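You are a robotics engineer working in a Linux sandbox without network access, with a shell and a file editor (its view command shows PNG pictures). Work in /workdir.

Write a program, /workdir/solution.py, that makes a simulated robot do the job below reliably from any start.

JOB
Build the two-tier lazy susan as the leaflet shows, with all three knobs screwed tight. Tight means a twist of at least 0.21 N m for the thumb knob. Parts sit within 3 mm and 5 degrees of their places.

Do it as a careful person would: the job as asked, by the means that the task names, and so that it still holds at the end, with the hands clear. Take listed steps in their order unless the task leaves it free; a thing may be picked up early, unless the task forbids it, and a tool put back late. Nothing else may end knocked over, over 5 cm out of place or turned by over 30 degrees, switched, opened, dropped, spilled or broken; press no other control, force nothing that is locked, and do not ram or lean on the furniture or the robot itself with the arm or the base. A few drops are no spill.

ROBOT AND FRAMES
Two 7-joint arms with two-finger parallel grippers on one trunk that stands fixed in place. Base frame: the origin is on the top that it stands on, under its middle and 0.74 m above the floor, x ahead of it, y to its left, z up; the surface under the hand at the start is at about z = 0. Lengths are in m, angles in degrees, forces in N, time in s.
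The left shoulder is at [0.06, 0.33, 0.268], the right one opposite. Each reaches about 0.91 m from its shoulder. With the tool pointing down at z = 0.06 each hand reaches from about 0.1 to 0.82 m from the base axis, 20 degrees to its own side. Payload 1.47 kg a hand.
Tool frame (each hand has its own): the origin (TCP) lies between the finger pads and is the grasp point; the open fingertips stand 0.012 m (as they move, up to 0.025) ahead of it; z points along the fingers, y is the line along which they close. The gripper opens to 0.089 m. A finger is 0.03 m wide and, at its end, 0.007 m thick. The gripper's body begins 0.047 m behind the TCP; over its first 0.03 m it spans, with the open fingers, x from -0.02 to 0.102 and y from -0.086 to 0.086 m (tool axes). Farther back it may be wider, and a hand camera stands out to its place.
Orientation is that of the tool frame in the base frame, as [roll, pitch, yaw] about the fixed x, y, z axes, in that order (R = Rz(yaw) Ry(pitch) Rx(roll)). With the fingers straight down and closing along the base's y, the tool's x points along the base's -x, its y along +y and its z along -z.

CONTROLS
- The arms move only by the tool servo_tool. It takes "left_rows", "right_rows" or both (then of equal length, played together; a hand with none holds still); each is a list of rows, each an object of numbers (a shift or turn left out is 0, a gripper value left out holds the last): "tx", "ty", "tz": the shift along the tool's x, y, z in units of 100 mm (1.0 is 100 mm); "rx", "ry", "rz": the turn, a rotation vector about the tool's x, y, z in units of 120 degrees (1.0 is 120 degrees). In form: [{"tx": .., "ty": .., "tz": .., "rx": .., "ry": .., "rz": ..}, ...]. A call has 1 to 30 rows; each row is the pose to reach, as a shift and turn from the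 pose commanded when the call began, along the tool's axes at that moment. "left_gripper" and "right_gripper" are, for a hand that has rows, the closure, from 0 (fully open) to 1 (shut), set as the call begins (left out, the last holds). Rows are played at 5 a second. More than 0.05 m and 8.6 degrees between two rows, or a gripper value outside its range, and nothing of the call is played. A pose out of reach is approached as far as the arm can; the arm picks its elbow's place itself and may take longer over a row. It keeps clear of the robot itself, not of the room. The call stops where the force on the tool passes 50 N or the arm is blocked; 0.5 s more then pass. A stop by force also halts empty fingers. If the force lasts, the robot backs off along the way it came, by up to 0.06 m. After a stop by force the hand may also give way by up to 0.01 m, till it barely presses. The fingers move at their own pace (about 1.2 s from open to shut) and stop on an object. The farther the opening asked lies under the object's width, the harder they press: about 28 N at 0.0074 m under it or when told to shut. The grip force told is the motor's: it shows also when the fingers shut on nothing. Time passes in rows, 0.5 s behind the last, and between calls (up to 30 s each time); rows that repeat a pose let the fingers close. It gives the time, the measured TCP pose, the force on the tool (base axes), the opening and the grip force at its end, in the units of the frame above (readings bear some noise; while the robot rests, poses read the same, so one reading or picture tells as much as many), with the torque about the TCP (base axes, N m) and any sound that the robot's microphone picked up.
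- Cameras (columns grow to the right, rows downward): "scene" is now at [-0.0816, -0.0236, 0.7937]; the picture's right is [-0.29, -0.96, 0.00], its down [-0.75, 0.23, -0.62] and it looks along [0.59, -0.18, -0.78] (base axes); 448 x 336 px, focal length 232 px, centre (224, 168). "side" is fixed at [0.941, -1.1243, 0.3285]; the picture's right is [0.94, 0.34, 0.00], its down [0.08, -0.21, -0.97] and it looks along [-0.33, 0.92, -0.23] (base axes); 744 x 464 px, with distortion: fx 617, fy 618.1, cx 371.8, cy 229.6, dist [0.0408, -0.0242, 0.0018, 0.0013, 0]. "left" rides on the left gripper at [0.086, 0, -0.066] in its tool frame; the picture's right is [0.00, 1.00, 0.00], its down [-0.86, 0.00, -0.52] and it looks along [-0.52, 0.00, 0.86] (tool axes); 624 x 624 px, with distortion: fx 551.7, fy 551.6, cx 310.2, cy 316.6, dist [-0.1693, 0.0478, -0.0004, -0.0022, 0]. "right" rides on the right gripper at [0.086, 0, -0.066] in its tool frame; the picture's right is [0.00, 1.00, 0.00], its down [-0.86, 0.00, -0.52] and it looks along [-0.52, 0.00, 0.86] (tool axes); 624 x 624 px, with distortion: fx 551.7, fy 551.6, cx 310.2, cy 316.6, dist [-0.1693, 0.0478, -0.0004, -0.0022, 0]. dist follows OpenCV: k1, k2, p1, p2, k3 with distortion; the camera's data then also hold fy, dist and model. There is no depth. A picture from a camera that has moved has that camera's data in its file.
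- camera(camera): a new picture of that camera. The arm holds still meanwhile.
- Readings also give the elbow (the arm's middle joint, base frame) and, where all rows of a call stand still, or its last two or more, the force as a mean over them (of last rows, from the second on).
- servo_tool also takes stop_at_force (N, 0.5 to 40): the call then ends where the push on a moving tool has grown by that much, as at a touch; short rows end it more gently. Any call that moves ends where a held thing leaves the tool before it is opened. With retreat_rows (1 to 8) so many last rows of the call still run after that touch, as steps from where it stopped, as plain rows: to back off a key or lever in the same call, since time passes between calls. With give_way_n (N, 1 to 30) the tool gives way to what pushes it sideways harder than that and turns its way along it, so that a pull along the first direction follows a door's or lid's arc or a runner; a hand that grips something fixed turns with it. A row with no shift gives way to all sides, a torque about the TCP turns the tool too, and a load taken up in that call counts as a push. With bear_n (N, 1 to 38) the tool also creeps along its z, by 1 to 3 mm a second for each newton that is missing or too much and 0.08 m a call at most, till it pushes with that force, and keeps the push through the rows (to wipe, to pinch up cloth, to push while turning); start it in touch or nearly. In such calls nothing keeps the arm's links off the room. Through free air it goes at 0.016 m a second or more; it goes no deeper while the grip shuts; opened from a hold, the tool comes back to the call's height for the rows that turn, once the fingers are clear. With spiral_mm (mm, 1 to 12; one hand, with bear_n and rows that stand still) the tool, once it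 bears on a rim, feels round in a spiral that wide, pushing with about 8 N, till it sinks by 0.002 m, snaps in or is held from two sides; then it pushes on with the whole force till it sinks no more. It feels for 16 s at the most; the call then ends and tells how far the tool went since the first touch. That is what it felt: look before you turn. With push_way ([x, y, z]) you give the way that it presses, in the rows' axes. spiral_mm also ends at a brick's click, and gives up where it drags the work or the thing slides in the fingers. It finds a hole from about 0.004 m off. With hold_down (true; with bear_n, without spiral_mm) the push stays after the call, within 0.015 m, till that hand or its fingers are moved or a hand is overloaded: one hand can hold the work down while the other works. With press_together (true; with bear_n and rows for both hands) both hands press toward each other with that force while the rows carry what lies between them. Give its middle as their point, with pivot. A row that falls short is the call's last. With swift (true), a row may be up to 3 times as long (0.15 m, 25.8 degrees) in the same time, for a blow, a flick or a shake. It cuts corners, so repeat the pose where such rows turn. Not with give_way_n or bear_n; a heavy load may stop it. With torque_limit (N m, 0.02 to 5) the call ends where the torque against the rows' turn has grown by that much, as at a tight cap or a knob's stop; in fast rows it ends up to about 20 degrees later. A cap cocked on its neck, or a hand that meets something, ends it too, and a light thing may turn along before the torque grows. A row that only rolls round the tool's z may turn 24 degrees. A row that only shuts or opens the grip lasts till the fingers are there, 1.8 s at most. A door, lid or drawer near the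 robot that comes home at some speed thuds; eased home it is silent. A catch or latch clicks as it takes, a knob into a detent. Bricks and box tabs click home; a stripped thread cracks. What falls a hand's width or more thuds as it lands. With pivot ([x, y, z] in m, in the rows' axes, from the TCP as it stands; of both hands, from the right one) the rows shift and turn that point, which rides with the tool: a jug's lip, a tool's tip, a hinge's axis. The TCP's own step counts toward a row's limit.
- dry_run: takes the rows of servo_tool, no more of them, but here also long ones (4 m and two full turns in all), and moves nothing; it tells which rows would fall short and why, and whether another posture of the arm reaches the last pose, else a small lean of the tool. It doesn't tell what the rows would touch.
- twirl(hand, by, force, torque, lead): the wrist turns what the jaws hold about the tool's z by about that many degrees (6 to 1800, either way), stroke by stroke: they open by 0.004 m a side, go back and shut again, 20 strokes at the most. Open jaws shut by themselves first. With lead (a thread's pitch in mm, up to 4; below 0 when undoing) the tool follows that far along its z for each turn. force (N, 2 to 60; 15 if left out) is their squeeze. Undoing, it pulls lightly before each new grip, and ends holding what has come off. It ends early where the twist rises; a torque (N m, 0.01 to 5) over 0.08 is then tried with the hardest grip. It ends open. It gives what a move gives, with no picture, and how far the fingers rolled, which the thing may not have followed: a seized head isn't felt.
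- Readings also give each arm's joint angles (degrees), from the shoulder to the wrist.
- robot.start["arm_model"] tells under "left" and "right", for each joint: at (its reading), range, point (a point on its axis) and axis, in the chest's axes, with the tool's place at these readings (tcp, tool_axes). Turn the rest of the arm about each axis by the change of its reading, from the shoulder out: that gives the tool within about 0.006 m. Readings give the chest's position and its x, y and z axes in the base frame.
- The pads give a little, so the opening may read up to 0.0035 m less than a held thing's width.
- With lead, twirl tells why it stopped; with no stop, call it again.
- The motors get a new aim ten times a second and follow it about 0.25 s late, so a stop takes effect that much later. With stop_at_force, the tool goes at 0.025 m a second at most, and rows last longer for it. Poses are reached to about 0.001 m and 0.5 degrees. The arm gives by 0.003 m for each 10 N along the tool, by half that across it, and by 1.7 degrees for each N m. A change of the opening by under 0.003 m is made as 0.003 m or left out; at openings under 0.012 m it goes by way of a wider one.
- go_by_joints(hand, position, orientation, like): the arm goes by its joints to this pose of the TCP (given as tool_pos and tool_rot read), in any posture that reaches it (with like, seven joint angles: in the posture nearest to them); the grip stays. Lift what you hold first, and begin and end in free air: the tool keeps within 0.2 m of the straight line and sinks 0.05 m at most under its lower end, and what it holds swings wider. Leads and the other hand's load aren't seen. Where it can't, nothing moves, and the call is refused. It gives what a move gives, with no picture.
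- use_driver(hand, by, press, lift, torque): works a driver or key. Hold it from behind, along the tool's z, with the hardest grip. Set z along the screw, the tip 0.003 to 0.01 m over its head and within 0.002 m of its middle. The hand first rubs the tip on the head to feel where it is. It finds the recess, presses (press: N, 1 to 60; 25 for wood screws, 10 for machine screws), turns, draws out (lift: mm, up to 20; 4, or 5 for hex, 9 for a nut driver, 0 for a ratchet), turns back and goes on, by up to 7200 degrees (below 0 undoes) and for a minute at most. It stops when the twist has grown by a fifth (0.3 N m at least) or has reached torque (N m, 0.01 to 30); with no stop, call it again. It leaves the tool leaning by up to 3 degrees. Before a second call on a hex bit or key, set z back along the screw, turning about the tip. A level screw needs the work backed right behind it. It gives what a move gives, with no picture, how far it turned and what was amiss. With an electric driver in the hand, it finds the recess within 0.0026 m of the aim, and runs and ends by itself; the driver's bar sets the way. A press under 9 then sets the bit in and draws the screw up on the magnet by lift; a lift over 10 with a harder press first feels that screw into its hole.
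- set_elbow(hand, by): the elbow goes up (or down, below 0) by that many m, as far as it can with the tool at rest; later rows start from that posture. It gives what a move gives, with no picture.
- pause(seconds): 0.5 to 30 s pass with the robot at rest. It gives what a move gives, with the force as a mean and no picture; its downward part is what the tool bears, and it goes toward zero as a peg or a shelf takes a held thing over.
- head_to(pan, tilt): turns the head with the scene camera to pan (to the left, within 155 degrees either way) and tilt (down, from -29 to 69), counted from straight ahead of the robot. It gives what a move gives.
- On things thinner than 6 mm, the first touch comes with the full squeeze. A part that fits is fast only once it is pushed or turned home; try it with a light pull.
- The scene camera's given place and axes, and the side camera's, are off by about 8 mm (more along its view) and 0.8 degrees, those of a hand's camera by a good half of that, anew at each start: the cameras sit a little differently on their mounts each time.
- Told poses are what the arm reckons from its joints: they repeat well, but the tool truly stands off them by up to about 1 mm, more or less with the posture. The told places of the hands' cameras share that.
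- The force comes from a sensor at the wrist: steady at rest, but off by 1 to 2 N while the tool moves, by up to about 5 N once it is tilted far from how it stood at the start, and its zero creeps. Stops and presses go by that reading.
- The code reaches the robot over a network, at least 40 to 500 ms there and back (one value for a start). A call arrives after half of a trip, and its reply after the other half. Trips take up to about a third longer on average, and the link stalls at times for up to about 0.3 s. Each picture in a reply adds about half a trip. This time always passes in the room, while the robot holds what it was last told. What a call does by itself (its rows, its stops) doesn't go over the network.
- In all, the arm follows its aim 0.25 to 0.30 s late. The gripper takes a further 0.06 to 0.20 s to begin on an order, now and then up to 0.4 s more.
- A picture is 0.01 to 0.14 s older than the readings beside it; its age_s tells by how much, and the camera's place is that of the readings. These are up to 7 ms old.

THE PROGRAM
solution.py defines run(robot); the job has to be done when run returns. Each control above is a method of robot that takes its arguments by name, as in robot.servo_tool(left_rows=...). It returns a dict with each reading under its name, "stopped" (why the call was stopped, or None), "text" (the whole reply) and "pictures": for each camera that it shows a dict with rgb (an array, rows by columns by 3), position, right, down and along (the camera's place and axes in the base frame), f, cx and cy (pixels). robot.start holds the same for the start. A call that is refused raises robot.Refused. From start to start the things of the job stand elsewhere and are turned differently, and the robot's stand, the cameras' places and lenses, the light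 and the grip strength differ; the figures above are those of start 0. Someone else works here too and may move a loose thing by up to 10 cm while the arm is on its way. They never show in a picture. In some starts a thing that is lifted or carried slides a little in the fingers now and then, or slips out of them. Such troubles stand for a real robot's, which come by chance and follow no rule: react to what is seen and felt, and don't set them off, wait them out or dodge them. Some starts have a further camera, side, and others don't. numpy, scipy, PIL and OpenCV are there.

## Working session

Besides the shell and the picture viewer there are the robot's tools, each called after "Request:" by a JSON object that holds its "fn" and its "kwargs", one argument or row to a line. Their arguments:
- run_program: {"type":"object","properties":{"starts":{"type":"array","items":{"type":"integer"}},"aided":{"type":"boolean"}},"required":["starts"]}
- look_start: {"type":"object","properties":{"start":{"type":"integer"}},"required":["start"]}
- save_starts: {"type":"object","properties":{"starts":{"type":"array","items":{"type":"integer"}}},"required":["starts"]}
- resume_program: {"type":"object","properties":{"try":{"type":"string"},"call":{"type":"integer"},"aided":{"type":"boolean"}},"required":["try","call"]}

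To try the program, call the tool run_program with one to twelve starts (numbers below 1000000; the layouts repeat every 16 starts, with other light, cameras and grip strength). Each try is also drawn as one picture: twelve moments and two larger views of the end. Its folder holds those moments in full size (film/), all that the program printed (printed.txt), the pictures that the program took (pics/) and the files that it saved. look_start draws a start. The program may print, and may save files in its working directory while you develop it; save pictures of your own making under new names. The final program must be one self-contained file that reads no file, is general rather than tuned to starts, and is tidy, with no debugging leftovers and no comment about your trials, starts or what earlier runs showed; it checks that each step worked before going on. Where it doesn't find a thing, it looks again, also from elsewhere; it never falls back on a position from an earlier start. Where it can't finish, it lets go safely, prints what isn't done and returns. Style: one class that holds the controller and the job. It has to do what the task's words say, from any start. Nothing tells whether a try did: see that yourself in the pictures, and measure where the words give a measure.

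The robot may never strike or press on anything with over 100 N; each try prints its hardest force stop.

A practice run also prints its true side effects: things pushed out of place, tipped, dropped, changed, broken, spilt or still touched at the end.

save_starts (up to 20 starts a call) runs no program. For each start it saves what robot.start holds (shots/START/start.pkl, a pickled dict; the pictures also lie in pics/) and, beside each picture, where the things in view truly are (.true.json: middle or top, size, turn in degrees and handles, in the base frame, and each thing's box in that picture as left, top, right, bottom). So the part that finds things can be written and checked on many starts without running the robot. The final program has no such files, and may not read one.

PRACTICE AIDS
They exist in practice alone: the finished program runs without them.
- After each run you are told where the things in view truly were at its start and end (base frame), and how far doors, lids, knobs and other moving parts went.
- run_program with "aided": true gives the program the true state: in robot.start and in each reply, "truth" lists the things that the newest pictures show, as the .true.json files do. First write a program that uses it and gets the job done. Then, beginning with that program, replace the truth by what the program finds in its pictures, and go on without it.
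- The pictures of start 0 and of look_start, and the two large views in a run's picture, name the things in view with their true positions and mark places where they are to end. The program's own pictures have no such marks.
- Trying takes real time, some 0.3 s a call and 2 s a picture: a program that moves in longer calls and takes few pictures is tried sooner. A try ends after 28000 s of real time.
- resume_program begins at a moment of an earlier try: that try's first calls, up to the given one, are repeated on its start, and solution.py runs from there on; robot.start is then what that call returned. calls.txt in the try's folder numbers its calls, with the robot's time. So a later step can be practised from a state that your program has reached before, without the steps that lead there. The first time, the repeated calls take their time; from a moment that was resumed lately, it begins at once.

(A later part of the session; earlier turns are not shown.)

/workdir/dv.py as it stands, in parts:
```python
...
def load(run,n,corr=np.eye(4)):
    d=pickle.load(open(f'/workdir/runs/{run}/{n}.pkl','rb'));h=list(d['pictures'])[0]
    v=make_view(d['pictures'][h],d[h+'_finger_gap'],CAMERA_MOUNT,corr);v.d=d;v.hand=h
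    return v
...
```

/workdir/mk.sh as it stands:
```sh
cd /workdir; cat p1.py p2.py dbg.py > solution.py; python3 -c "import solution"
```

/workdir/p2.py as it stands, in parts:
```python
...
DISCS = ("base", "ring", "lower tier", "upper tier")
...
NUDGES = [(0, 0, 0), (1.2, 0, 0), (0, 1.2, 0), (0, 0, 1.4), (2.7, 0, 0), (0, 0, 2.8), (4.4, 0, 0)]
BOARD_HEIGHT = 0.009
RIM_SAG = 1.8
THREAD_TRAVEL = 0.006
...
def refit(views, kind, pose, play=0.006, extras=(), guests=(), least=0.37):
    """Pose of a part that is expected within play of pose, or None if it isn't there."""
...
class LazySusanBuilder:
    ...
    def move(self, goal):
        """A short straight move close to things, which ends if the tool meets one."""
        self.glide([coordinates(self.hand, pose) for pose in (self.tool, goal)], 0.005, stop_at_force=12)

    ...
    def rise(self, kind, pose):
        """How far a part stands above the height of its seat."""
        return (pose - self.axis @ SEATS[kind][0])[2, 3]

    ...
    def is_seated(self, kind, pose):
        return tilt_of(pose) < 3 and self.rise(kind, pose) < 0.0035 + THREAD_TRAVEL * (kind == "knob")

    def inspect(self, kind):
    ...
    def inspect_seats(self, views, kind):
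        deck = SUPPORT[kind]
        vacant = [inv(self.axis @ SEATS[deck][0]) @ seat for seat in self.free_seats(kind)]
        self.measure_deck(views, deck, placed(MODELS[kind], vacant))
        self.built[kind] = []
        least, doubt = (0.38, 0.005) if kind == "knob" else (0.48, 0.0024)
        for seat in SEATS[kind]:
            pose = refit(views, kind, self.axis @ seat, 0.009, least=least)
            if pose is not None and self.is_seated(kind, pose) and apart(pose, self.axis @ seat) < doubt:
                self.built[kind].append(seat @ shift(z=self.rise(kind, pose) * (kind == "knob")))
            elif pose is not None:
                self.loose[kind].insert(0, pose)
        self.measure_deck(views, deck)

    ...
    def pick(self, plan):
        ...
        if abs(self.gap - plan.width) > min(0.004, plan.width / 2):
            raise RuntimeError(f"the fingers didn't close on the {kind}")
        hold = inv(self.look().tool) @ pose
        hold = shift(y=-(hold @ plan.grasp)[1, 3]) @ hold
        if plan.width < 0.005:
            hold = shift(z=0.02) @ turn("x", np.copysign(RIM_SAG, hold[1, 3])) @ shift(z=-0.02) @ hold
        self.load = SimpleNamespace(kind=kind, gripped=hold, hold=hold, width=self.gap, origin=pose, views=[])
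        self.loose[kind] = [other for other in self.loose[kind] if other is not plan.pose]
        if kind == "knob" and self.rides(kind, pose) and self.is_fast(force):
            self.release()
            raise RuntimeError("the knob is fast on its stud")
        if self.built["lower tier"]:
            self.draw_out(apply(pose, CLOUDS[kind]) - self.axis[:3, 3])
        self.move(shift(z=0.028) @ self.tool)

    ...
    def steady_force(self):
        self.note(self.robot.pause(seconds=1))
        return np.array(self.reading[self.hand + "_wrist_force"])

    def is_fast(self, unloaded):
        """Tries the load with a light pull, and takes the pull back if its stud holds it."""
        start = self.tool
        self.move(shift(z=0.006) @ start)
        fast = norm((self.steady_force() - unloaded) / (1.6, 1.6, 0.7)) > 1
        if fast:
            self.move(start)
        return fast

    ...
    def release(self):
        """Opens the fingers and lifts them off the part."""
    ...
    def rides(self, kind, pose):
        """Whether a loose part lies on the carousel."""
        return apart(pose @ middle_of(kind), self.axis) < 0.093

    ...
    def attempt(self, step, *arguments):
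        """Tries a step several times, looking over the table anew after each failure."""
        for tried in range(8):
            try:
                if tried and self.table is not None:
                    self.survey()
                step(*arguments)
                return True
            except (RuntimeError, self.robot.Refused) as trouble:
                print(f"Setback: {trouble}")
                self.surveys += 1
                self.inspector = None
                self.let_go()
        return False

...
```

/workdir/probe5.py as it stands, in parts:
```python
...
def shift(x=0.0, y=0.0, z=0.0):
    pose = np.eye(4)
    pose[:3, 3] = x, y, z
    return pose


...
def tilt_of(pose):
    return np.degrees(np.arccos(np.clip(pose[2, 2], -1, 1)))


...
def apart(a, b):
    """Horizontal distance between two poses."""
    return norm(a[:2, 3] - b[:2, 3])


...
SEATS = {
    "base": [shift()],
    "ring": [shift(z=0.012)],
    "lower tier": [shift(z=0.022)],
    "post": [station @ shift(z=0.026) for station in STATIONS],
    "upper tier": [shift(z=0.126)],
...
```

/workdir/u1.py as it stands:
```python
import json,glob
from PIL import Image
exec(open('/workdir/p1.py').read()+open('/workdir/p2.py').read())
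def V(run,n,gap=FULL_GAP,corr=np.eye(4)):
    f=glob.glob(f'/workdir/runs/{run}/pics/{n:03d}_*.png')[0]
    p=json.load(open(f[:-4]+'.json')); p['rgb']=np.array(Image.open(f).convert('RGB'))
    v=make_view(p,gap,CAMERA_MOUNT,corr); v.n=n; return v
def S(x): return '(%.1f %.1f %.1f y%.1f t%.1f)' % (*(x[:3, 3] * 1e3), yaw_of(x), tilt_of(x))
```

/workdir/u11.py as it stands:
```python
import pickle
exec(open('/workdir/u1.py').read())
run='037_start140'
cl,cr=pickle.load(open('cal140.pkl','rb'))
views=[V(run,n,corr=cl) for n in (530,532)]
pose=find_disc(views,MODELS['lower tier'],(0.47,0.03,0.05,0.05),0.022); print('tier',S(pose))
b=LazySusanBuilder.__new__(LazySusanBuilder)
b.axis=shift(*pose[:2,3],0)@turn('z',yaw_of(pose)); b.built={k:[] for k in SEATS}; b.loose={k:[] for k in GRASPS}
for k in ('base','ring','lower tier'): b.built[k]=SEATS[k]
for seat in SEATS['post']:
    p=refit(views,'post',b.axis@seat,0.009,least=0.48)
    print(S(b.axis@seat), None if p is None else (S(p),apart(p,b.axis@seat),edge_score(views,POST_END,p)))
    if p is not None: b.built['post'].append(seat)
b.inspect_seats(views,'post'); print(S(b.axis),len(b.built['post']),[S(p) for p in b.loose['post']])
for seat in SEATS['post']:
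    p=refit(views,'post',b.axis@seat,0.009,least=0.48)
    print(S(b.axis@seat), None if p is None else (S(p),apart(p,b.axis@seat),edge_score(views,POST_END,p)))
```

View /tmp/sheet.png

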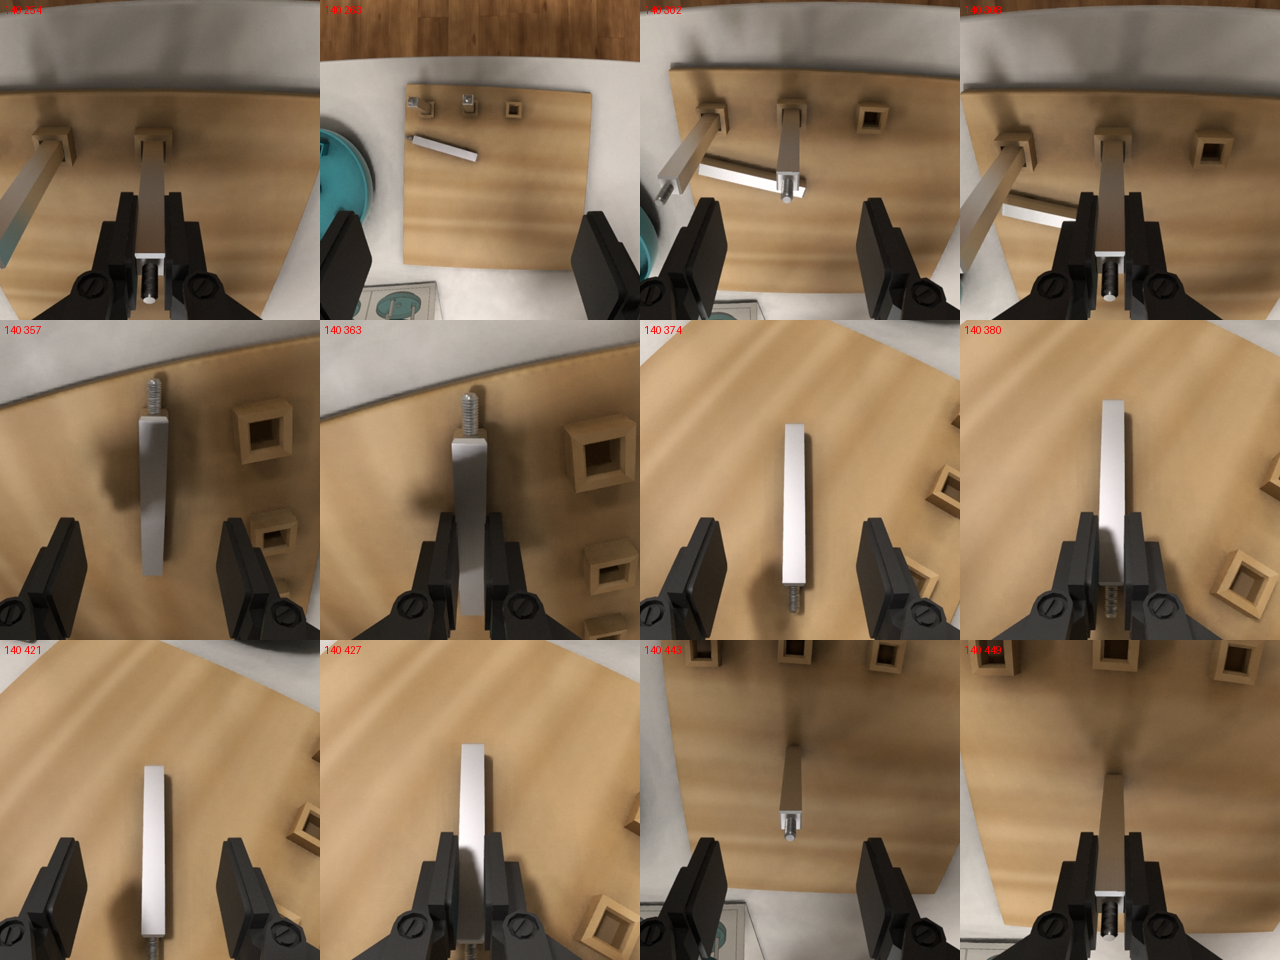

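```bash
cd /workdir && python - <<'E'
s=open('p2.py').read()
def rep(a,b):
    global s
    assert s.count(a)==1,a
    s=s.replace(a,b)
rep('''        return tilt_of(pose) < 3 and self.rise(kind, pose) < 0.0035 + THREAD_TRAVEL * (kind == "knob")
''','''        return tilt_of(pose) < 3 and self.rise(kind, pose) < (0.0035 if kind in DISCS else 0.0095)
''')
rep('''        least, doubt = (0.38, 0.005) if kind == "knob" else (0.48, 0.0024)
        for seat in SEATS[kind]:
            pose = refit(views, kind, self.axis @ seat, 0.009, least=least)
            if pose is not None and self.is_seated(kind, pose) and apart(pose, self.axis @ seat) < doubt:
''','''        for seat in SEATS[kind]:
            pose = refit(views, kind, self.axis @ seat, 0.009, least=0.38 if kind == "knob" else 0.48)
            if pose is not None and self.is_seated(kind, pose) and apart(pose, self.axis @ seat) < 0.005:
''')
rep('''        if kind == "knob" and self.rides(kind, pose) and self.is_fast(force):
            self.release()
            raise RuntimeError("the knob is fast on its stud")
''','''        if kind in TRIAL_PULLS and self.rides(kind, pose) and self.is_fast(force):
            self.release()
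            raise RuntimeError(f"the {kind} is fast on the carousel")
''')
rep('''        """Tries the load with a light pull, and takes the pull back if its stud holds it."""
        start = self.tool
        self.move(shift(z=0.006) @ start)
        fast = norm((self.steady_force() - unloaded) / (1.6, 1.6, 0.7)) > 1
''','''        """Tries the load with a light pull, and takes the pull back if the carousel holds on to it."""
        start, (height, weight) = self.tool, TRIAL_PULLS[self.load.kind]
        self.move(shift(z=height) @ start)
        fast = norm((self.steady_force() - unloaded) / (1.6, 1.6, weight)) > 1
''')
rep('''BOARD_HEIGHT = 0.009
''','''TRIAL_PULLS = {"post": (0.016, 1.2), "knob": (0.006, 0.7)}
BOARD_HEIGHT = 0.009
''')
rep("for tried in range(8):","for tried in range(12):")
open('p2.py','w').write(s)
E
python u11.py | tail -4; cat stage.py | head -70; grep -h "steady_force" runs/023_start8[567]/log.txt | head -20
```

```text
(471.4 33.9 1.8 y-15.5 t0.0) 2 []
(535.0 16.3 27.8 y-15.5 t0.0) None
(454.8 97.8 27.8 y104.5 t0.0) ('(455.1 98.6 31.3 y105.0 t0.1)', np.float64(0.0008690539934689737), np.float64(0.6154444117866402))
(424.4 -12.4 27.8 y-135.5 t0.0) ('(422.9 -10.8 23.5 y-135.9 t0.0)', np.float64(0.0021457860328670053), np.float64(0.667737046509425))


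# ================================================================ practice staging: parts are first set down in awkward places
_seat = _B.seat_load
def _staged(self, target):
    kind = self.load.kind
    if not hasattr(self, '_todo'):
        self._rng = np.random.default_rng(int(abs(self.axis[0, 3]) * 1e7))
        self._todo = {k: int(self._rng.integers(len(SEATS[k]))) for k in _STAGE if self._rng.random() < _STAGE[k]}
    if self._todo.get(kind) != len(self.built[kind]):
        return _seat(self, target)
    del self._todo[kind]
    rng = self._rng
    way = (self.load.origin - self.axis)[:2, 3]; way = way / norm(way)
    far = {'ring': rng.uniform(.03, .13), 'lower tier': rng.uniform(.02, .13), 'post': rng.choice([.088, .09, .096]), 'upper tier': rng.choice([rng.uniform(.01, .03), rng.uniform(.165, .185)]), 'knob': rng.choice([.088, .088, .03])}[kind]
    spot = self.axis[:2, 3] + turn('z', rng.uniform(-20, 20))[:2, :2] @ way * far
    pose = shift(*(spot - target[:2, 3])) @ target
    pose = shift(z=-headroom(height_map(self.obstacles(), 0.002), pose, CLOUDS[kind], 0.009)) @ pose
    self.put_down(pose)
    raise RuntimeError('STAGED %s at %.0f mm' % (kind, far * 1e3))
_B.seat_load = _staged
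_STAGE = {'ring': .8, 'lower tier': .2, 'post': .9, 'upper tier': .8, 'knob': .7}
  75  197.4   steady_force => [ 0.1 -0.4  0. ]  
  85  214.3    steady_force => [ 0.2 -0.3 -0.9]  
 108  262.9   steady_force => [ 0.1 -0.2  0.3]  
 118  282.7    steady_force => [ 0.1 -0.3 -1.3]  
 138  323.1   steady_force => [-0.1 -0.1  0.3]  
 148  344.3    steady_force => [-0.2 -0.1  0. ]  
 166  384.0   steady_force => [ 0.  -0.1  0.3]  
 176  403.9    steady_force => [ 0.  -0.1 -0.1]  
 194  442.5   steady_force => [-0.1 -0.1  0.2]  
 204  462.4    steady_force => [-0.1 -0.2 -0.1]  
 222  504.9   steady_force => [ 0.  -0.2  0.1]  
 232  523.6    steady_force => [-0.1 -0.2 -1. ]  
 248  559.0   steady_force => [ 0.  -0.1  0.4]  
 258  576.5    steady_force => [-0.1 -0.1  0.1]  
 281  627.2   steady_force => [-0.2 -0.5 -0.3]  
 291  647.8    steady_force => [-0.3 -0.5  0. ]  
 307  681.6   steady_force => [ 0.  -0.8  0. ]  
 317  701.7    steady_force => [-0.3 -0.6 -0.2]  
  75  197.0   steady_force => [ 0.4 -0.6  0.1]  
  85  215.4    steady_force => [ 0.1 -1.  -0.5]  
```

```bash
cd /workdir && cp p1.py p1_038.py && cp p2.py p2_038.py && sh mk.sh && df -h /workdir | tail -1
```

```text
/dev/vda        252G  3.1G   79G   4% /
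```

Request:
{"fn": "run_program", "kwargs": {
  "starts": [140,124,108,112,133,118,29,38,77,84,67,83],
  "aided": true
}}

```text
start 140: the program ran to its end; ended at 1231 s after 571 calls; force stops 0; side effects: none; picture: runs/038_start140/film.png
truly, at the start (base frame, m): lazy susan base middle [0.469, 0.034, 0.021], turned 105.0 degrees; ball ring middle [0.606, 0.219, 0.014], turned 78.0 degrees; lower tier middle [0.437, -0.306, 0.021], turned -175.0 degrees; square post middle [0.589, -0.145, 0.066], turned 87.0 degrees; square post middle [0.591, -0.21, 0.066], turned 87.0 degrees; square post middle [0.588, -0.275, 0.066], turned 87.0 degrees; upper tier middle [0.418, 0.403, 0.017], turned -88.0 degrees; thumb knob middle [0.59, 0.345, 0.024], turned -90.0 degrees; thumb knob middle [0.559, 0.411, 0.024], turned -126.0 degrees; thumb knob middle [0.418, 0.176, 0.024], turned 125.0 degrees; upper tier board middle [0.475, 0.31, 0.005], turned 90.0 degrees; lower tier board middle [0.479, -0.25, 0.011], turned 87.0 degrees; lazy susan leaflet middle [0.188, 0.046, 0.133], turned 97.0 degrees
truly, at the end (base frame, m): lazy susan base middle [0.469, 0.033, 0.021], turned 105.0 degrees; ball ring middle [0.468, 0.034, 0.017], turned 93.0 degrees; lower tier middle [0.469, 0.033, 0.034], turned -136.0 degrees; square post middle [0.405, 0.016, 0.083], turned 102.0 degrees; square post middle [0.487, 0.096, 0.083], turned 164.0 degrees; square post middle [0.515, -0.014, 0.083], turned 134.0 degrees; upper tier middle [0.468, 0.032, 0.134], turned -135.0 degrees; thumb knob middle [0.404, 0.016, 0.145], turned -154.0 degrees; thumb knob middle [0.487, 0.095, 0.145], turned -179.0 degrees; thumb knob middle [0.514, -0.014,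 0.145], turned 92.0 degrees; upper tier board middle [0.475, 0.31, 0.005], turned 90.0 degrees; lower tier board middle [0.479, -0.25, 0.011], turned 87.0 degrees; small yellow t-shirt middle [0.252, 0.611, 0.032], its own corners (two of the hem, then the upper outer ends) [[0.331, 0.615, 0.001], [0.259, 0.607, 0.001], [0.203, 0.709, 0.001], [0.307, 0.534, 0.001]], the middle of its top edge [0.168, 0.634, 0.005], 21% lying open
571 The lazy susan is built.

start 124: the program ran to its end; ended at 1223 s after 605 calls; force stops 0; side effects: none; picture: runs/038_start124/film.png
truly, at the start (base frame, m): lazy susan base middle [0.469, 0.034, 0.021], turned 105.0 degrees; ball ring middle [0.606, 0.219, 0.014], turned 78.0 degrees; lower tier middle [0.437, -0.306, 0.021], turned -175.0 degrees; square post middle [0.589, -0.145, 0.066], turned 87.0 degrees; square post middle [0.591, -0.21, 0.066], turned 87.0 degrees; square post middle [0.588, -0.275, 0.066], turned 87.0 degrees; upper tier middle [0.418, 0.403, 0.017], turned -88.0 degrees; thumb knob middle [0.59, 0.345, 0.024], turned -90.0 degrees; thumb knob middle [0.559, 0.411, 0.024], turned -126.0 degrees; thumb knob middle [0.418, 0.176, 0.024], turned 125.0 degrees; lower tier board middle [0.479, -0.25, 0.011], turned 87.0 degrees; upper tier board middle [0.475, 0.31, 0.005], turned 90.0 degrees; lazy susan leaflet middle [0.188, 0.046, 0.133], turned 97.0 degrees
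truly, at the end (base frame, m): lazy susan base middle [0.469, 0.034, 0.021], turned 105.0 degrees; ball ring middle [0.468, 0.034, 0.017], turned 62.0 degrees; lower tier middle [0.469, 0.034, 0.034], turned -132.0 degrees; square post middle [0.483, 0.098, 0.083], turned 165.0 degrees; square post middle [0.517, -0.011, 0.083], turned 135.0 degrees; square post middle [0.406, 0.013, 0.083], turned 105.0 degrees; upper tier middle [0.469, 0.032, 0.134], turned -132.0 degrees; thumb knob middle [0.406, 0.013, 0.145], turned -135.0 degrees; thumb knob middle [0.482, 0.098, 0.145], turned 174.0 degrees; thumb knob middle [0.517, -0.011, 0.145], turned 48.0 degrees; upper tier board middle [0.475, 0.31, 0.005], turned 90.0 degrees; lower tier board middle [0.479, -0.25, 0.011], turned 87.0 degrees; small yellow t-shirt middle [0.252, 0.611, 0.032], its own corners (two of the hem, then the upper outer ends) [[0.331, 0.615, 0.001], [0.259, 0.607, 0.001], [0.203, 0.709, 0.001], [0.307, 0.534, 0.001]], the middle of its top edge [0.168, 0.634, 0.005], 21% lying open
truly, parts that move: small pizza box front wall turns from 90 (shut) to 0 (open) degrees: -0 at the start, -0 to -0 on the way, -0 at the end
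605 The lazy susan is built.

start 108: the program ran to its end; ended at 1609 s after 756 calls; force stops 0; side effects: none; picture: runs/038_start108/film.png
truly, at the start (base frame, m): lazy susan base middle [0.469, 0.034, 0.021], turned 105.0 degrees; ball ring middle [0.606, 0.219, 0.014], turned 78.0 degrees; lower tier middle [0.437, -0.306, 0.021], turned -175.0 degrees; square post middle [0.589, -0.145, 0.066], turned 87.0 degrees; square post middle [0.591, -0.21, 0.066], turned 87.0 degrees; square post middle [0.588, -0.275, 0.066], turned 87.0 degrees; upper tier middle [0.418, 0.403, 0.017], turned -88.0 degrees; thumb knob middle [0.59, 0.345, 0.024], turned -90.0 degrees; thumb knob middle [0.559, 0.411, 0.024], turned -126.0 degrees; thumb knob middle [0.418, 0.176, 0.024], turned 125.0 degrees; lower tier board middle [0.479, -0.25, 0.011], turned 87.0 degrees; lazy susan leaflet middle [0.188, 0.046, 0.133], turned 97.0 degrees; upper tier board middle [0.475, 0.31, 0.005], turned 90.0 degrees
truly, at the end (base frame, m): lazy susan base middle [0.469, 0.034, 0.021], turned 105.0 degrees; ball ring middle [0.47, 0.033, 0.017], turned 49.0 degrees; lower tier middle [0.469, 0.034, 0.034], turned -165.0 degrees; square post middle [0.487, -0.03, 0.083], turned 103.0 degrees; square post middle [0.405, 0.05, 0.083], turned -107.0 degrees; square post middle [0.516, 0.081, 0.083], turned 133.0 degrees; upper tier middle [0.469, 0.034, 0.134], turned -165.0 degrees; thumb knob middle [0.516, 0.08, 0.145], turned -146.0 degrees; thumb knob middle [0.405, 0.05, 0.145], turned 157.0 degrees; thumb knob middle [0.487, -0.03, 0.145], turned 31.0 degrees; upper tier board middle [0.475, 0.31, 0.005], turned 90.0 degrees; lower tier board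 middle [0.479, -0.25, 0.011], turned 87.0 degrees; small yellow t-shirt middle [0.252, 0.611, 0.032], its own corners (two of the hem, then the upper outer ends) [[0.331, 0.615, 0.001], [0.259, 0.607, 0.001], [0.203, 0.709, 0.001], [0.307, 0.534, 0.001]], the middle of its top edge [0.168, 0.634, 0.005], 21% lying open
169 Setback: a move was cut short: stopped in row 5 (right hand): the held thing left the tool; the commanded pose is now the measured one
236 Setback: the post isn't where it was
319 Setback: a move was cut short: stopped in row 8 (right hand): the held thing left the tool; the commanded pose is now the measured one
756 The lazy susan is built.

start 112: the program ran to its end; ended at 1364 s after 577 calls; force stops 0; side effects: none; picture: runs/038_start112/film.png
truly, at the start (base frame, m): lazy susan base middle [0.538, -0.164, 0.021], turned 109.0 degrees; ball ring middle [0.66, 0.025, 0.014], turned 90.0 degrees; lower tier middle [0.464, -0.532, 0.021], turned -66.0 degrees; square post middle [0.683, -0.347, 0.066], turned 91.0 degrees; square post middle [0.688, -0.412, 0.066], turned 91.0 degrees; square post middle [0.689, -0.477, 0.066], turned 91.0 degrees; upper tier middle [0.484, 0.203, 0.017], turned -91.0 degrees; thumb knob middle [0.66, 0.177, 0.024], turned 6.0 degrees; thumb knob middle [0.717, 0.217, 0.024], turned -18.0 degrees; thumb knob middle [0.488, 0.007, 0.024], turned 93.0 degrees; upper tier board middle [0.575, 0.11, 0.005], turned 90.0 degrees; lazy susan leaflet middle [0.256, -0.152, 0.133], turned 83.0 degrees
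truly, at the end (base frame, m): lazy susan base middle [0.538, -0.164, 0.021], turned 109.0 degrees; ball ring middle [0.538, -0.164, 0.017], turned 75.0 degrees; lower tier middle [0.538, -0.164, 0.034], turned 29.0 degrees; square post middle [0.506, -0.107, 0.084], turned 117.0 degrees; square post middle [0.604, -0.165, 0.083], turned 87.0 degrees; square post middle [0.505, -0.221, 0.083], turned 57.0 degrees; upper tier middle [0.538, -0.165, 0.134], turned -91.0 degrees; thumb knob middle [0.506, -0.107, 0.146], turned -45.0 degrees; thumb knob middle [0.605, -0.165, 0.145], turned -128.0 degrees; thumb knob middle [0.505, -0.222, 0.145], turned -15.0 degrees; lower tier board middle [0.579, -0.458, 0.011], turned 91.0 degrees; small yellow t-shirt middle [0.352, 0.411, 0.032], its own corners (two of the hem, then the upper outer ends) [[0.431, 0.415, 0.001], [0.359, 0.407, 0.001], [0.303, 0.509, 0.001], [0.407, 0.334, 0.001]], the middle of its top edge [0.268, 0.434, 0.005], 21% lying open
577 The lazy susan is built.

start 133: the program ran to its end; ended at 1802 s after 791 calls; force stops 0; side effects: none; picture: runs/038_start133/film.png
truly, at the start (base frame, m): lazy susan base middle [0.624, -0.041, 0.021], turned -81.0 degrees; ball ring middle [0.647, 0.14, 0.014], turned 93.0 degrees; lower tier middle [0.545, -0.404, 0.021], turned -157.0 degrees; square post middle [0.694, -0.216, 0.066], turned 92.0 degrees; square post middle [0.701, -0.28, 0.066], turned 92.0 degrees; square post middle [0.703, -0.345, 0.066], turned 92.0 degrees; upper tier middle [0.512, 0.26, 0.017], turned 58.0 degrees; thumb knob middle [0.689, 0.275, 0.024], turned 166.0 degrees; thumb knob middle [0.689, 0.335, 0.024], turned 120.0 degrees; thumb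 knob middle [0.477, 0.096, 0.024], turned -92.0 degrees; lazy susan leaflet middle [0.258, -0.118, 0.133], turned 90.0 degrees; upper tier board middle [0.557, 0.22, 0.005], turned 93.0 degrees; small yellow t-shirt middle [0.352, 0.511, 0.032], its own corners (two of the hem, then the upper outer ends) [[0.431, 0.515, 0.001], [0.359, 0.507, 0.001], [0.303, 0.609, 0.001], [0.407, 0.434, 0.001]], the middle of its top edge [0.268, 0.534, 0.005], 21% lying open; lower tier board middle [0.593, -0.329, 0.011], turned 92.0 degrees
truly, at the end (base frame, m): lazy susan base middle [0.624, -0.041, 0.021], turned -81.0 degrees; ball ring middle [0.625, -0.042, 0.017], turned 77.0 degrees; lower tier middle [0.624, -0.042, 0.034], turned 85.0 degrees; square post middle [0.661, 0.013, 0.083], turned -37.0 degrees; square post middle [0.652, -0.101, 0.083], turned -67.0 degrees; square post middle [0.558, -0.036, 0.083], turned -7.0 degrees; upper tier middle [0.623, -0.04, 0.134], turned -155.0 degrees; thumb knob middle [0.558, -0.036, 0.145], turned 97.0 degrees; thumb knob middle [0.652, -0.101, 0.145], turned -103.0 degrees; thumb knob middle [0.661, 0.013, 0.145], turned 49.0 degrees; small yellow t-shirt middle [0.352, 0.511, 0.032], its own corners (two of the hem, then the upper outer ends) [[0.431, 0.515, 0.001], [0.359, 0.507, 0.001], [0.303, 0.609, 0.001], [0.407, 0.434, 0.001]], the middle of its top edge [0.268, 0.534, 0.005], 21% lying open; lower tier board middle [0.593, -0.329, 0.011], turned 92.0 degrees; upper tier board middle [0.557, 0.22, 0.005], turned 93.0 degrees
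143 Setback: a move was cut short: stopped in row 11 (right hand): the held thing left the tool; the commanded pose is now the measured one
261 Setback: the post isn't where it was
445 Setback: a move was cut short: stopped in row 14 (left hand): the held thing left the tool; the commanded pose is now the measured one
791 The lazy susan is built.

start 118: the program ran to its end; ended at 1387 s after 601 calls; force stops 0; side effects: none; picture: runs/038_start118/film.png
truly, at the start (base frame, m): lazy susan base middle [0.567, 0.082, 0.021], turned -76.0 degrees; ball ring middle [0.624, 0.285, 0.014], turned 90.0 degrees; lower tier middle [0.516, -0.234, 0.021], turned 109.0 degrees; square post middle [0.667, -0.108, 0.066], turned 89.0 degrees; square post middle [0.67, -0.173, 0.066], turned 89.0 degrees; square post middle [0.668, -0.238, 0.066], turned 89.0 degrees; upper tier middle [0.495, 0.412, 0.017], turned 55.0 degrees; thumb knob middle [0.653, 0.405, 0.024], turned -90.0 degrees; thumb knob middle [0.679, 0.47, 0.024], turned 1.0 degrees; thumb knob middle [0.424, 0.246, 0.024], turned -172.0 degrees; upper tier board middle [0.538, 0.37, 0.005], turned 90.0 degrees; small yellow t-shirt middle [0.302, 0.661, 0.032], its own corners (two of the hem, then the upper outer ends) [[0.381, 0.665, 0.001], [0.309, 0.657, 0.001], [0.253, 0.759, 0.001], [0.357, 0.584, 0.001]], the middle of its top edge [0.218, 0.684, 0.005], 21% lying open
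truly, at the end (base frame, m): lazy susan base middle [0.567, 0.081, 0.021], turned -76.0 degrees; ball ring middle [0.567, 0.082, 0.017], turned 76.0 degrees; lower tier middle [0.567, 0.081, 0.034], turned 43.0 degrees; square post middle [0.631, 0.096, 0.083], turned 101.0 degrees; square post middle [0.548, 0.018, 0.083], turned 160.0 degrees; square post middle [0.522, 0.13, 0.083], turned 130.0 degrees; upper tier middle [0.566, 0.08, 0.134], turned 43.0 degrees; thumb knob middle [0.631, 0.096, 0.145], turned -126.0 degrees; thumb knob middle [0.548, 0.018, 0.145], turned -64.0 degrees; thumb knob middle [0.522, 0.129, 0.145], turned 134.0 degrees; upper tier board middle [0.538, 0.37, 0.005], turned 90.0 degrees; small yellow t-shirt middle [0.302, 0.661, 0.032], its own corners (two of the hem, then the upper outer ends) [[0.381, 0.665, 0.001], [0.309, 0.657, 0.001], [0.253, 0.759, 0.001], [0.357, 0.584, 0.001]], the middle of its top edge [0.218, 0.684, 0.005], 21% lying open; lower tier board middle [0.559, -0.215, 0.011], turned 89.0 degrees
107 Setback: the lower tier isn't where it was
160 Setback: a move was cut short: stopped in row 22 (right hand): the held thing left the tool; the commanded pose is now the measured one
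601 The lazy susan is built.

start 29: the program ran to its end; ended at 1479 s after 610 calls; force stops 0; side effects: none; picture: runs/038_start29/film.png
truly, at the start (base frame, m): lazy susan base middle [0.493, -0.019, 0.021], turned -60.0 degrees; ball ring middle [0.61, 0.175, 0.014], turned 90.0 degrees; lower tier middle [0.419, -0.388, 0.021], turned -62.0 degrees; square post middle [0.63, -0.21, 0.066], turned 90.0 degrees; square post middle [0.635, -0.275, 0.066], turned 90.0 degrees; square post middle [0.635, -0.34, 0.066], turned 90.0 degrees; upper tier middle [0.482, 0.303, 0.017], turned 55.0 degrees; thumb knob middle [0.662, 0.292, 0.024], turned -128.0 degrees; thumb knob middle [0.717, 0.391, 0.015], turned -167.0 degrees; thumb knob middle [0.495, 0.148, 0.024], turned -90.0 degrees; lazy susan leaflet middle [0.223, -0.002, 0.133], turned 87.0 degrees; upper tier board middle [0.525, 0.26, 0.005], turned 90.0 degrees
truly, at the end (base frame, m): lazy susan base middle [0.493, -0.019, 0.021], turned -60.0 degrees; ball ring middle [0.494, -0.02, 0.017], turned 75.0 degrees; lower tier middle [0.492, -0.019, 0.034], turned -4.0 degrees; square post middle [0.497, 0.047, 0.083], turned 174.0 degrees; square post middle [0.433, -0.048, 0.083], turned 113.0 degrees; square post middle [0.547, -0.056, 0.083], turned 144.0 degrees; upper tier middle [0.492, -0.019, 0.134], turned -4.0 degrees; thumb knob middle [0.433, -0.049, 0.145], turned 176.0 degrees; thumb knob middle [0.547, -0.056, 0.145], turned 9.0 degrees; thumb knob middle [0.497, 0.047, 0.145], turned -176.0 degrees; lower tier board middle [0.525, -0.32, 0.011], turned 90.0 degrees; small yellow t-shirt middle [0.302, 0.561, 0.032], its own corners (two of the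 hem, then the upper outer ends) [[0.381, 0.565, 0.001], [0.309, 0.557, 0.001], [0.253, 0.659, 0.001], [0.357, 0.484, 0.001]], the middle of its top edge [0.218, 0.584, 0.005], 21% lying open; upper tier board middle [0.525, 0.26, 0.005], turned 90.0 degrees
610 The lazy susan is built.

start 38: the program ran to its end; ended at 1374 s after 656 calls; force stops 0; side effects: none; picture: runs/038_start38/film.png
truly, at the start (base frame, m): lazy susan base middle [0.567, 0.082, 0.021], turned -76.0 degrees; ball ring middle [0.624, 0.285, 0.014], turned 90.0 degrees; lower tier middle [0.516, -0.234, 0.021], turned 109.0 degrees; square post middle [0.667, -0.108, 0.066], turned 89.0 degrees; square post middle [0.67, -0.173, 0.066], turned 89.0 degrees; square post middle [0.668, -0.238, 0.066], turned 89.0 degrees; upper tier middle [0.495, 0.412, 0.017], turned 55.0 degrees; thumb knob middle [0.653, 0.405, 0.024], turned -90.0 degrees; thumb knob middle [0.679, 0.47, 0.024], turned 1.0 degrees; thumb knob middle [0.424, 0.246, 0.024], turned -172.0 degrees; lower tier board middle [0.559, -0.215, 0.011], turned 89.0 degrees; upper tier board middle [0.538, 0.37, 0.005], turned 90.0 degrees; lazy susan leaflet middle [0.216, -0.003, 0.133], turned 72.0 degrees
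truly, at the end (base frame, m): lazy susan base middle [0.567, 0.082, 0.021], turned -76.0 degrees; ball ring middle [0.566, 0.082, 0.017], turned 75.0 degrees; lower tier middle [0.567, 0.081, 0.034], turned 120.0 degrees; square post middle [0.567, 0.147, 0.083], turned 87.0 degrees; square post middle [0.623, 0.048, 0.083], turned 147.0 degrees; square post middle [0.509, 0.049, 0.083], turned 117.0 degrees; upper tier middle [0.567, 0.08, 0.134], turned 0.0 degrees; thumb knob middle [0.623, 0.048, 0.145], turned -137.0 degrees; thumb knob middle [0.509, 0.049, 0.145], turned -61.0 degrees; thumb knob middle [0.567, 0.147, 0.145], turned 137.0 degrees; upper tier board middle [0.538, 0.37, 0.005], turned 90.0 degrees; small yellow t-shirt middle [0.302, 0.661, 0.032], its own corners (two of the hem, then the upper outer ends) [[0.381, 0.665, 0.001], [0.309, 0.657, 0.001], [0.253, 0.759, 0.001], [0.357, 0.584, 0.001]], the middle of its top edge [0.218, 0.684, 0.005], 21% lying open; lower tier board middle [0.559, -0.215, 0.011], turned 88.0 degrees
115 Setback: a move was cut short: stopped in row 9 (right hand): the held thing left the tool; the commanded pose is now the measured one
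198 Setback: a move was cut short: stopped in row 8 (right hand): the held thing left the tool; the commanded pose is now the measured one
656 The lazy susan is built.

start 77: the program ran to its end; ended at 1285 s after 595 calls; force stops 0; side effects: none; picture: runs/038_start77/film.png
truly, at the start (base frame, m): lazy susan base middle [0.493, -0.019, 0.021], turned -60.0 degrees; ball ring middle [0.61, 0.175, 0.014], turned 90.0 degrees; lower tier middle [0.419, -0.388, 0.021], turned -62.0 degrees; square post middle [0.63, -0.21, 0.066], turned 90.0 degrees; square post middle [0.635, -0.275, 0.066], turned 90.0 degrees; square post middle [0.635, -0.34, 0.066], turned 90.0 degrees; upper tier middle [0.482, 0.303, 0.017], turned 55.0 degrees; thumb knob middle [0.662, 0.292, 0.024], turned -128.0 degrees; thumb knob middle [0.717, 0.391, 0.015], turned -167.0 degrees; thumb knob middle [0.495, 0.148, 0.024], turned -90.0 degrees; small yellow t-shirt middle [0.302, 0.561, 0.032], its own corners (two of the hem, then the upper outer ends) [[0.381, 0.565, 0.001], [0.309, 0.557, 0.001], [0.253, 0.659, 0.001], [0.357, 0.484, 0.001]], the middle of its top edge [0.218, 0.584, 0.005], 21% lying open; lazy susan leaflet middle [0.223, -0.002, 0.133], turned 87.0 degrees; lower tier board middle [0.525, -0.32, 0.011], turned 90.0 degrees
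truly, at the end (base frame, m): lazy susan base middle [0.493, -0.019, 0.021], turned -60.0 degrees; ball ring middle [0.493, -0.02, 0.017], turned 60.0 degrees; lower tier middle [0.493, -0.019, 0.034], turned -30.0 degrees; square post middle [0.427, -0.019, 0.083], turned 87.0 degrees; square post middle [0.526, 0.038, 0.083], turned 147.0 degrees; square post middle [0.525, -0.077, 0.083], turned 117.0 degrees; upper tier middle [0.492, -0.02, 0.134], turned -31.0 degrees; thumb knob middle [0.427, -0.019, 0.145], turned 169.0 degrees; thumb knob middle [0.525, -0.077, 0.145], turned -145.0 degrees; thumb knob middle [0.526, 0.038, 0.145], turned 174.0 degrees; lower tier board middle [0.525, -0.321, 0.011], turned 90.0 degrees; small yellow t-shirt middle [0.302, 0.561, 0.032], its own corners (two of the hem, then the upper outer ends) [[0.381, 0.565, 0.001], [0.309, 0.557, 0.001], [0.253, 0.659, 0.001], [0.357, 0.484, 0.001]], the middle of its top edge [0.218, 0.584, 0.005], 21% lying open; upper tier board middle [0.525, 0.26, 0.005], turned 90.0 degrees
truly, parts that move: small pizza box left front ear turns from 90 (shut) to 0 (open) degrees: -0 at the start, -0 to -0 on the way, -0 at the end
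595 The lazy susan is built.

start 84: the program ran to its end; ended at 1285 s after 553 calls; force stops 0; side effects: none; picture: runs/038_start84/film.png
truly, at the start (base frame, m): lazy susan base middle [0.552, -0.053, 0.021], turned -68.0 degrees; ball ring middle [0.624, 0.19, 0.014], turned 94.0 degrees; lower tier middle [0.517, -0.391, 0.021], turned -169.0 degrees; square post middle [0.624, -0.22, 0.066], turned 97.0 degrees; square post middle [0.636, -0.284, 0.066], turned 97.0 degrees; square post middle [0.643, -0.349, 0.066], turned 97.0 degrees; upper tier middle [0.487, 0.309, 0.017], turned 59.0 degrees; thumb knob middle [0.645, 0.312, 0.024], turned -86.0 degrees; thumb knob middle [0.636, 0.376, 0.024], turned -86.0 degrees; thumb knob middle [0.621, 0.083, 0.015], turned 171.0 degrees; lazy susan leaflet middle [0.225, -0.054, 0.133], turned 94.0 degrees; lower tier board middle [0.532, -0.341, 0.011], turned 97.0 degrees; upper tier board middle [0.533, 0.269, 0.005], turned 94.0 degrees
truly, at the end (base frame, m): lazy susan base middle [0.552, -0.053, 0.021], turned -68.0 degrees; ball ring middle [0.553, -0.054, 0.017], turned 49.0 degrees; lower tier middle [0.552, -0.053, 0.034], turned -103.0 degrees; square post middle [0.533, 0.01, 0.084], turned 104.0 degrees; square post middle [0.507, -0.102, 0.083], turned 134.0 degrees; square post middle [0.616, -0.069, 0.083], turned 74.0 degrees; upper tier middle [0.552, -0.055, 0.134], turned 16.0 degrees; thumb knob middle [0.507, -0.102, 0.145], turned -143.0 degrees; thumb knob middle [0.533, 0.01, 0.145], turned -142.0 degrees; thumb knob middle [0.616, -0.069, 0.145], turned -178.0 degrees; lower tier board middle [0.532, -0.341, 0.011], turned 97.0 degrees; small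 yellow t-shirt middle [0.302, 0.561, 0.032], its own corners (two of the hem, then the upper outer ends) [[0.381, 0.565, 0.001], [0.309, 0.557, 0.001], [0.253, 0.659, 0.001], [0.357, 0.484, 0.001]], the middle of its top edge [0.218, 0.584, 0.005], 21% lying open; upper tier board middle [0.533, 0.269, 0.005], turned 94.0 degrees
553 The lazy susan is built.

start 67: the program ran to its end; ended at 1709 s after 763 calls; force stops 0; side effects: none; picture: runs/038_start67/film.png
truly, at the start (base frame, m): lazy susan base middle [0.478, -0.058, 0.021], turned -89.0 degrees; ball ring middle [0.61, 0.175, 0.014], turned 90.0 degrees; lower tier middle [0.501, -0.387, 0.021], turned 156.0 degrees; square post middle [0.664, -0.216, 0.066], turned 86.0 degrees; square post middle [0.664, -0.281, 0.066], turned 86.0 degrees; square post middle [0.66, -0.346, 0.066], turned 86.0 degrees; upper tier middle [0.482, 0.303, 0.017], turned 55.0 degrees; thumb knob middle [0.64, 0.295, 0.024], turned -90.0 degrees; thumb knob middle [0.662, 0.393, 0.024], turned 149.0 degrees; thumb knob middle [0.627, 0.009, 0.015], turned 112.0 degrees; upper tier board middle [0.525, 0.26, 0.005], turned 90.0 degrees; lazy susan leaflet middle [0.22, -0.074, 0.133], turned 93.0 degrees
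truly, at the end (base frame, m): lazy susan base middle [0.478, -0.058, 0.021], turned -89.0 degrees; ball ring middle [0.478, -0.059, 0.017], turned 61.0 degrees; lower tier middle [0.478, -0.058, 0.034], turned 97.0 degrees; square post middle [0.503, 0.003, 0.083], turned 155.0 degrees; square post middle [0.518, -0.11, 0.083], turned 125.0 degrees; square post middle [0.412, -0.066, 0.083], turned 94.0 degrees; upper tier middle [0.477, -0.058, 0.134], turned -22.0 degrees; thumb knob middle [0.503, 0.003, 0.145], turned -147.0 degrees; thumb knob middle [0.412, -0.066, 0.145], turned 79.0 degrees; thumb knob middle [0.517, -0.11, 0.145], turned 86.0 degrees; lower tier board middle [0.551, -0.319, 0.011], turned 86.0 degrees; small yellow t-shirt middle [0.302, 0.561, 0.032], its own corners (two of the hem, then the upper outer ends) [[0.381, 0.565, 0.001], [0.309, 0.557, 0.001], [0.253, 0.659, 0.001], [0.357, 0.484, 0.001]], the middle of its top edge [0.218, 0.584, 0.005], 21% lying open; upper tier board middle [0.525, 0.26, 0.005], turned 90.0 degrees
115 Setback: a move was cut short: stopped in row 10 (right hand): the held thing left the tool; the commanded pose is now the measured one
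166 Setback: a move was cut short: stopped in row 11 (right hand): the held thing left the tool; the commanded pose is now the measured one
220 Setback: the lower tier isn't where it was
265 Setback: the lower tier isn't where it was
763 The lazy susan is built.

start 83: the program ran to its end; ended at 1411 s after 649 calls; force stops 0; side effects: none; picture: runs/038_start83/film.png
truly, at the start (base frame, m): lazy susan base middle [0.478, -0.058, 0.021], turned -89.0 degrees; ball ring middle [0.61, 0.175, 0.014], turned 90.0 degrees; lower tier middle [0.501, -0.387, 0.021], turned 156.0 degrees; square post middle [0.664, -0.216, 0.066], turned 86.0 degrees; square post middle [0.664, -0.281, 0.066], turned 86.0 degrees; square post middle [0.66, -0.346, 0.066], turned 86.0 degrees; upper tier middle [0.482, 0.303, 0.017], turned 55.0 degrees; thumb knob middle [0.64, 0.295, 0.024], turned -90.0 degrees; thumb knob middle [0.662, 0.393, 0.024], turned 149.0 degrees; thumb knob middle [0.627, 0.009, 0.015], turned 112.0 degrees; lazy susan leaflet middle [0.22, -0.074, 0.133], turned 93.0 degrees; upper tier board middle [0.525, 0.26, 0.005], turned 90.0 degrees; lower tier board middle [0.551, -0.319, 0.011], turned 86.0 degrees
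truly, at the end (base frame, m): lazy susan base middle [0.478, -0.058, 0.021], turned -89.0 degrees; ball ring middle [0.478, -0.058, 0.017], turned 75.0 degrees; lower tier middle [0.478, -0.058, 0.034], turned -131.0 degrees; square post middle [0.491, 0.007, 0.084], turned 76.0 degrees; square post middle [0.528, -0.102, 0.083], turned 136.0 degrees; square post middle [0.415, -0.08, 0.083], turned 106.0 degrees; upper tier middle [0.479, -0.059, 0.134], turned -11.0 degrees; thumb knob middle [0.491, 0.006, 0.146], turned -158.0 degrees; thumb knob middle [0.415, -0.08, 0.145], turned 76.0 degrees; thumb knob middle [0.528, -0.102, 0.145], turned -52.0 degrees; lower tier board middle [0.551, -0.319, 0.011], turned 86.0 degrees; small yellow t-shirt middle [0.302, 0.561, 0.032], its own corners (two of the hem, then the upper outer ends) [[0.381, 0.565, 0.001], [0.309, 0.557, 0.001], [0.253, 0.659, 0.001], [0.357, 0.484, 0.001]], the middle of its top edge [0.218, 0.584, 0.005], 21% lying open; upper tier board middle [0.525, 0.26, 0.005], turned 90.0 degrees
81 Setback: a move was cut short: stopped in row 6 (left hand): the held thing left the tool; the commanded pose is now the measured one
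649 The lazy susan is built.
```

```bash
cd /workdir && cp solution_037.py solution.py; for p in "108 236" "133 261" "67 220" "67 265"; do set -- $p; echo "== $1"; grep -n "^ *$2 .*PRINT" runs/038_start$1/log.txt | cut -d: -f1 | while read n; do sed -n "$((n-7)),${n}p" runs/038_start$1/log.txt | cut -c1-230; done; done
```

```text
== 108
 233  507.4   refit [v231 v233] lower tier (469.0 34.3 23.2 y46.4 t0.0) 0.009 [     ] [] => (469.1 34.3 23.2 y46.4 t0.1) T<469.0 34.0 22.0 y-164.0 t0> 
 233  507.4  inspect => None axis (469.1 34.3 1.2 y46.4 t0.0) built [(66.0 0.0 26.0 y0.0 t0.0) (-33.0 -57.2 26.0 y-120.0 t0.0)] 
 233  507.4  regrip: post (714.9 -192.8 1.9 y176.5 t80.4)
 233  507.4   set_aside: post (714.9 -192.8 1.9 y176.5 t80.4) (500.0 -192.8 0.0 y0.0 t0.0)
 233  507.4    pick: Plan[7.7 right post at (714.9 -192.8 1.9 y176.5 t80.4) tool (622.6 -200.6 40.0 y3.1 t137.6) -> (510.0 -180.0 9.0 y-180.0 t0.0) tool (532.1 -180.0 106.6 y-0.0 t142.0)]
 236  515.8     refit [v236] post (714.9 -192.8 1.9 y176.5 t80.4) => (714.7 -192.2 2.4 y179.4 t80.2) T<673.0 -197.0 -10.0 y94.0 t101> 
 236  515.8     refit [v236] post (714.7 -192.2 2.4 y179.4 t80.2) => None T<673.0 -197.0 -10.0 y94.0 t101> 
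 236  515.8 PRINT Setback: the post isn't where it was
== 133
 254  598.3  regrip: post (538.5 -251.5 14.6 y61.2 t90.3)
 254  598.3   set_aside: post (538.5 -251.5 14.6 y61.2 t90.3) (500.0 -251.5 0.0 y0.0 t0.0)
 254  598.3    pick: Plan[7.8 right post at (538.5 -251.5 14.6 y61.2 t90.3) tool (489.5 -336.1 36.2 y59.9 t127.7) -> (510.0 -240.0 9.0 y-180.0 t0.0) tool (532.1 -240.0 106.6 y-0.0 t142.0)]
 259  610.0     refit [v259] post (538.5 -251.5 14.6 y61.2 t90.3) => (539.9 -251.2 15.1 y92.7 t90.5) T<511.0 -299.0 9.0 y-39.0 t90> 
 259  610.0     refit [v259] post (539.9 -251.2 15.1 y92.7 t90.5) => (540.1 -251.4 15.8 y85.2 t90.9) T<511.0 -299.0 9.0 y-39.0 t90> 
 261  614.6     refit [v259 v261] post (539.9 -251.2 15.1 y92.7 t90.5) => (538.6 -252.5 14.2 y58.6 t92.4) T<594.0 -269.0 9.0 y-111.0 t90> 
 261  614.6     refit [v261] post (538.6 -252.5 14.2 y58.6 t92.4) => None T<594.0 -269.0 9.0 y-111.0 t90> 
 261  614.6 PRINT Setback: the post isn't where it was
== 67
 215  526.4   refit [v213 v215] base (478.9 -58.5 -0.1 y0.0 t0.0) 0.009 [] [] => (478.8 -58.5 0.1 y0.0 t0.2) T<478.0 -58.0 0.0 y-89.0 t0> 
 215  526.4  inspect => None axis (478.8 -58.5 0.1 y0.0 t0.0) built [] 4s
 215  526.4  pick: Plan[0.1 right lower tier at (509.5 -329.4 10.0 y-44.9 t0.4) tool (509.7 -329.2 40.4 y0.1 t179.6) -> (478.8 -58.5 22.1 y15.0 t0.0) tool (478.8 -58.5 52.5 y60.0 t180.0)]
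 218  534.9   refit [v218] lower tier (509.5 -329.4 10.0 y-44.9 t0.4) => (511.4 -329.4 10.2 y-44.3 t0.2) T<511.0 -329.0 9.0 y105.0 t0> 
 218  534.9   refit [v218] lower tier (511.4 -329.4 10.2 y-44.3 t0.2) => (511.4 -329.5 10.3 y-44.4 t0.2) T<511.0 -329.0 9.0 y105.0 t0> 
 220  538.9   refit [v218 v220] lower tier (511.4 -329.4 10.2 y-44.3 t0.2) => (511.4 -329.4 10.2 y-44.4 t0.2) T<535.0 -281.0 9.0 y104.0 t0> 
 220  538.9   refit [v220] lower tier (511.4 -329.4 10.2 y-44.4 t0.2) => None T<535.0 -281.0 9.0 y104.0 t0> 
 220  538.9 PRINT Setback: the lower tier isn't where it was
== 67
 260  642.7   refit [v258 v260] base (477.9 -58.1 -0.5 y0.0 t0.0) 0.009 [] [] => (478.5 -58.3 -0.2 y0.0 t0.7) T<478.0 -58.0 0.0 y-89.0 t0> 
 260  642.7  inspect => None axis (478.5 -58.3 -0.2 y0.0 t0.0) built [] 2s
 260  642.7  pick: Plan[2.6 right lower tier at (536.5 -283.3 10.6 y-45.5 t2.7) tool (537.9 -283.5 41.0 y44.5 t177.3) -> (478.5 -58.3 21.8 y-60.0 t0.0) tool (478.5 -58.3 52.2 y30.0 t180.0)]
 263  649.6   refit [v263] lower tier (536.5 -283.3 10.6 y-45.5 t2.7) => (535.3 -280.8 10.1 y-44.6 t0.2) T<535.0 -281.0 9.0 y104.0 t0> 
 263  649.6   refit [v263] lower tier (535.3 -280.8 10.1 y-44.6 t0.2) => (535.3 -280.8 10.2 y-44.6 t0.2) T<535.0 -281.0 9.0 y104.0 t0> 
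 265  653.5   refit [v263 v265] lower tier (535.3 -280.8 10.1 y-44.6 t0.2) => (535.1 -280.3 9.2 y-44.6 t0.1) T<535.0 -281.0 9.0 y104.0 t0> 2s
 265  653.5   refit [v265] lower tier (535.1 -280.3 9.2 y-44.6 t0.1) => None T<535.0 -281.0 9.0 y104.0 t0> 
 265  653.5 PRINT Setback: the lower tier isn't where it was
```

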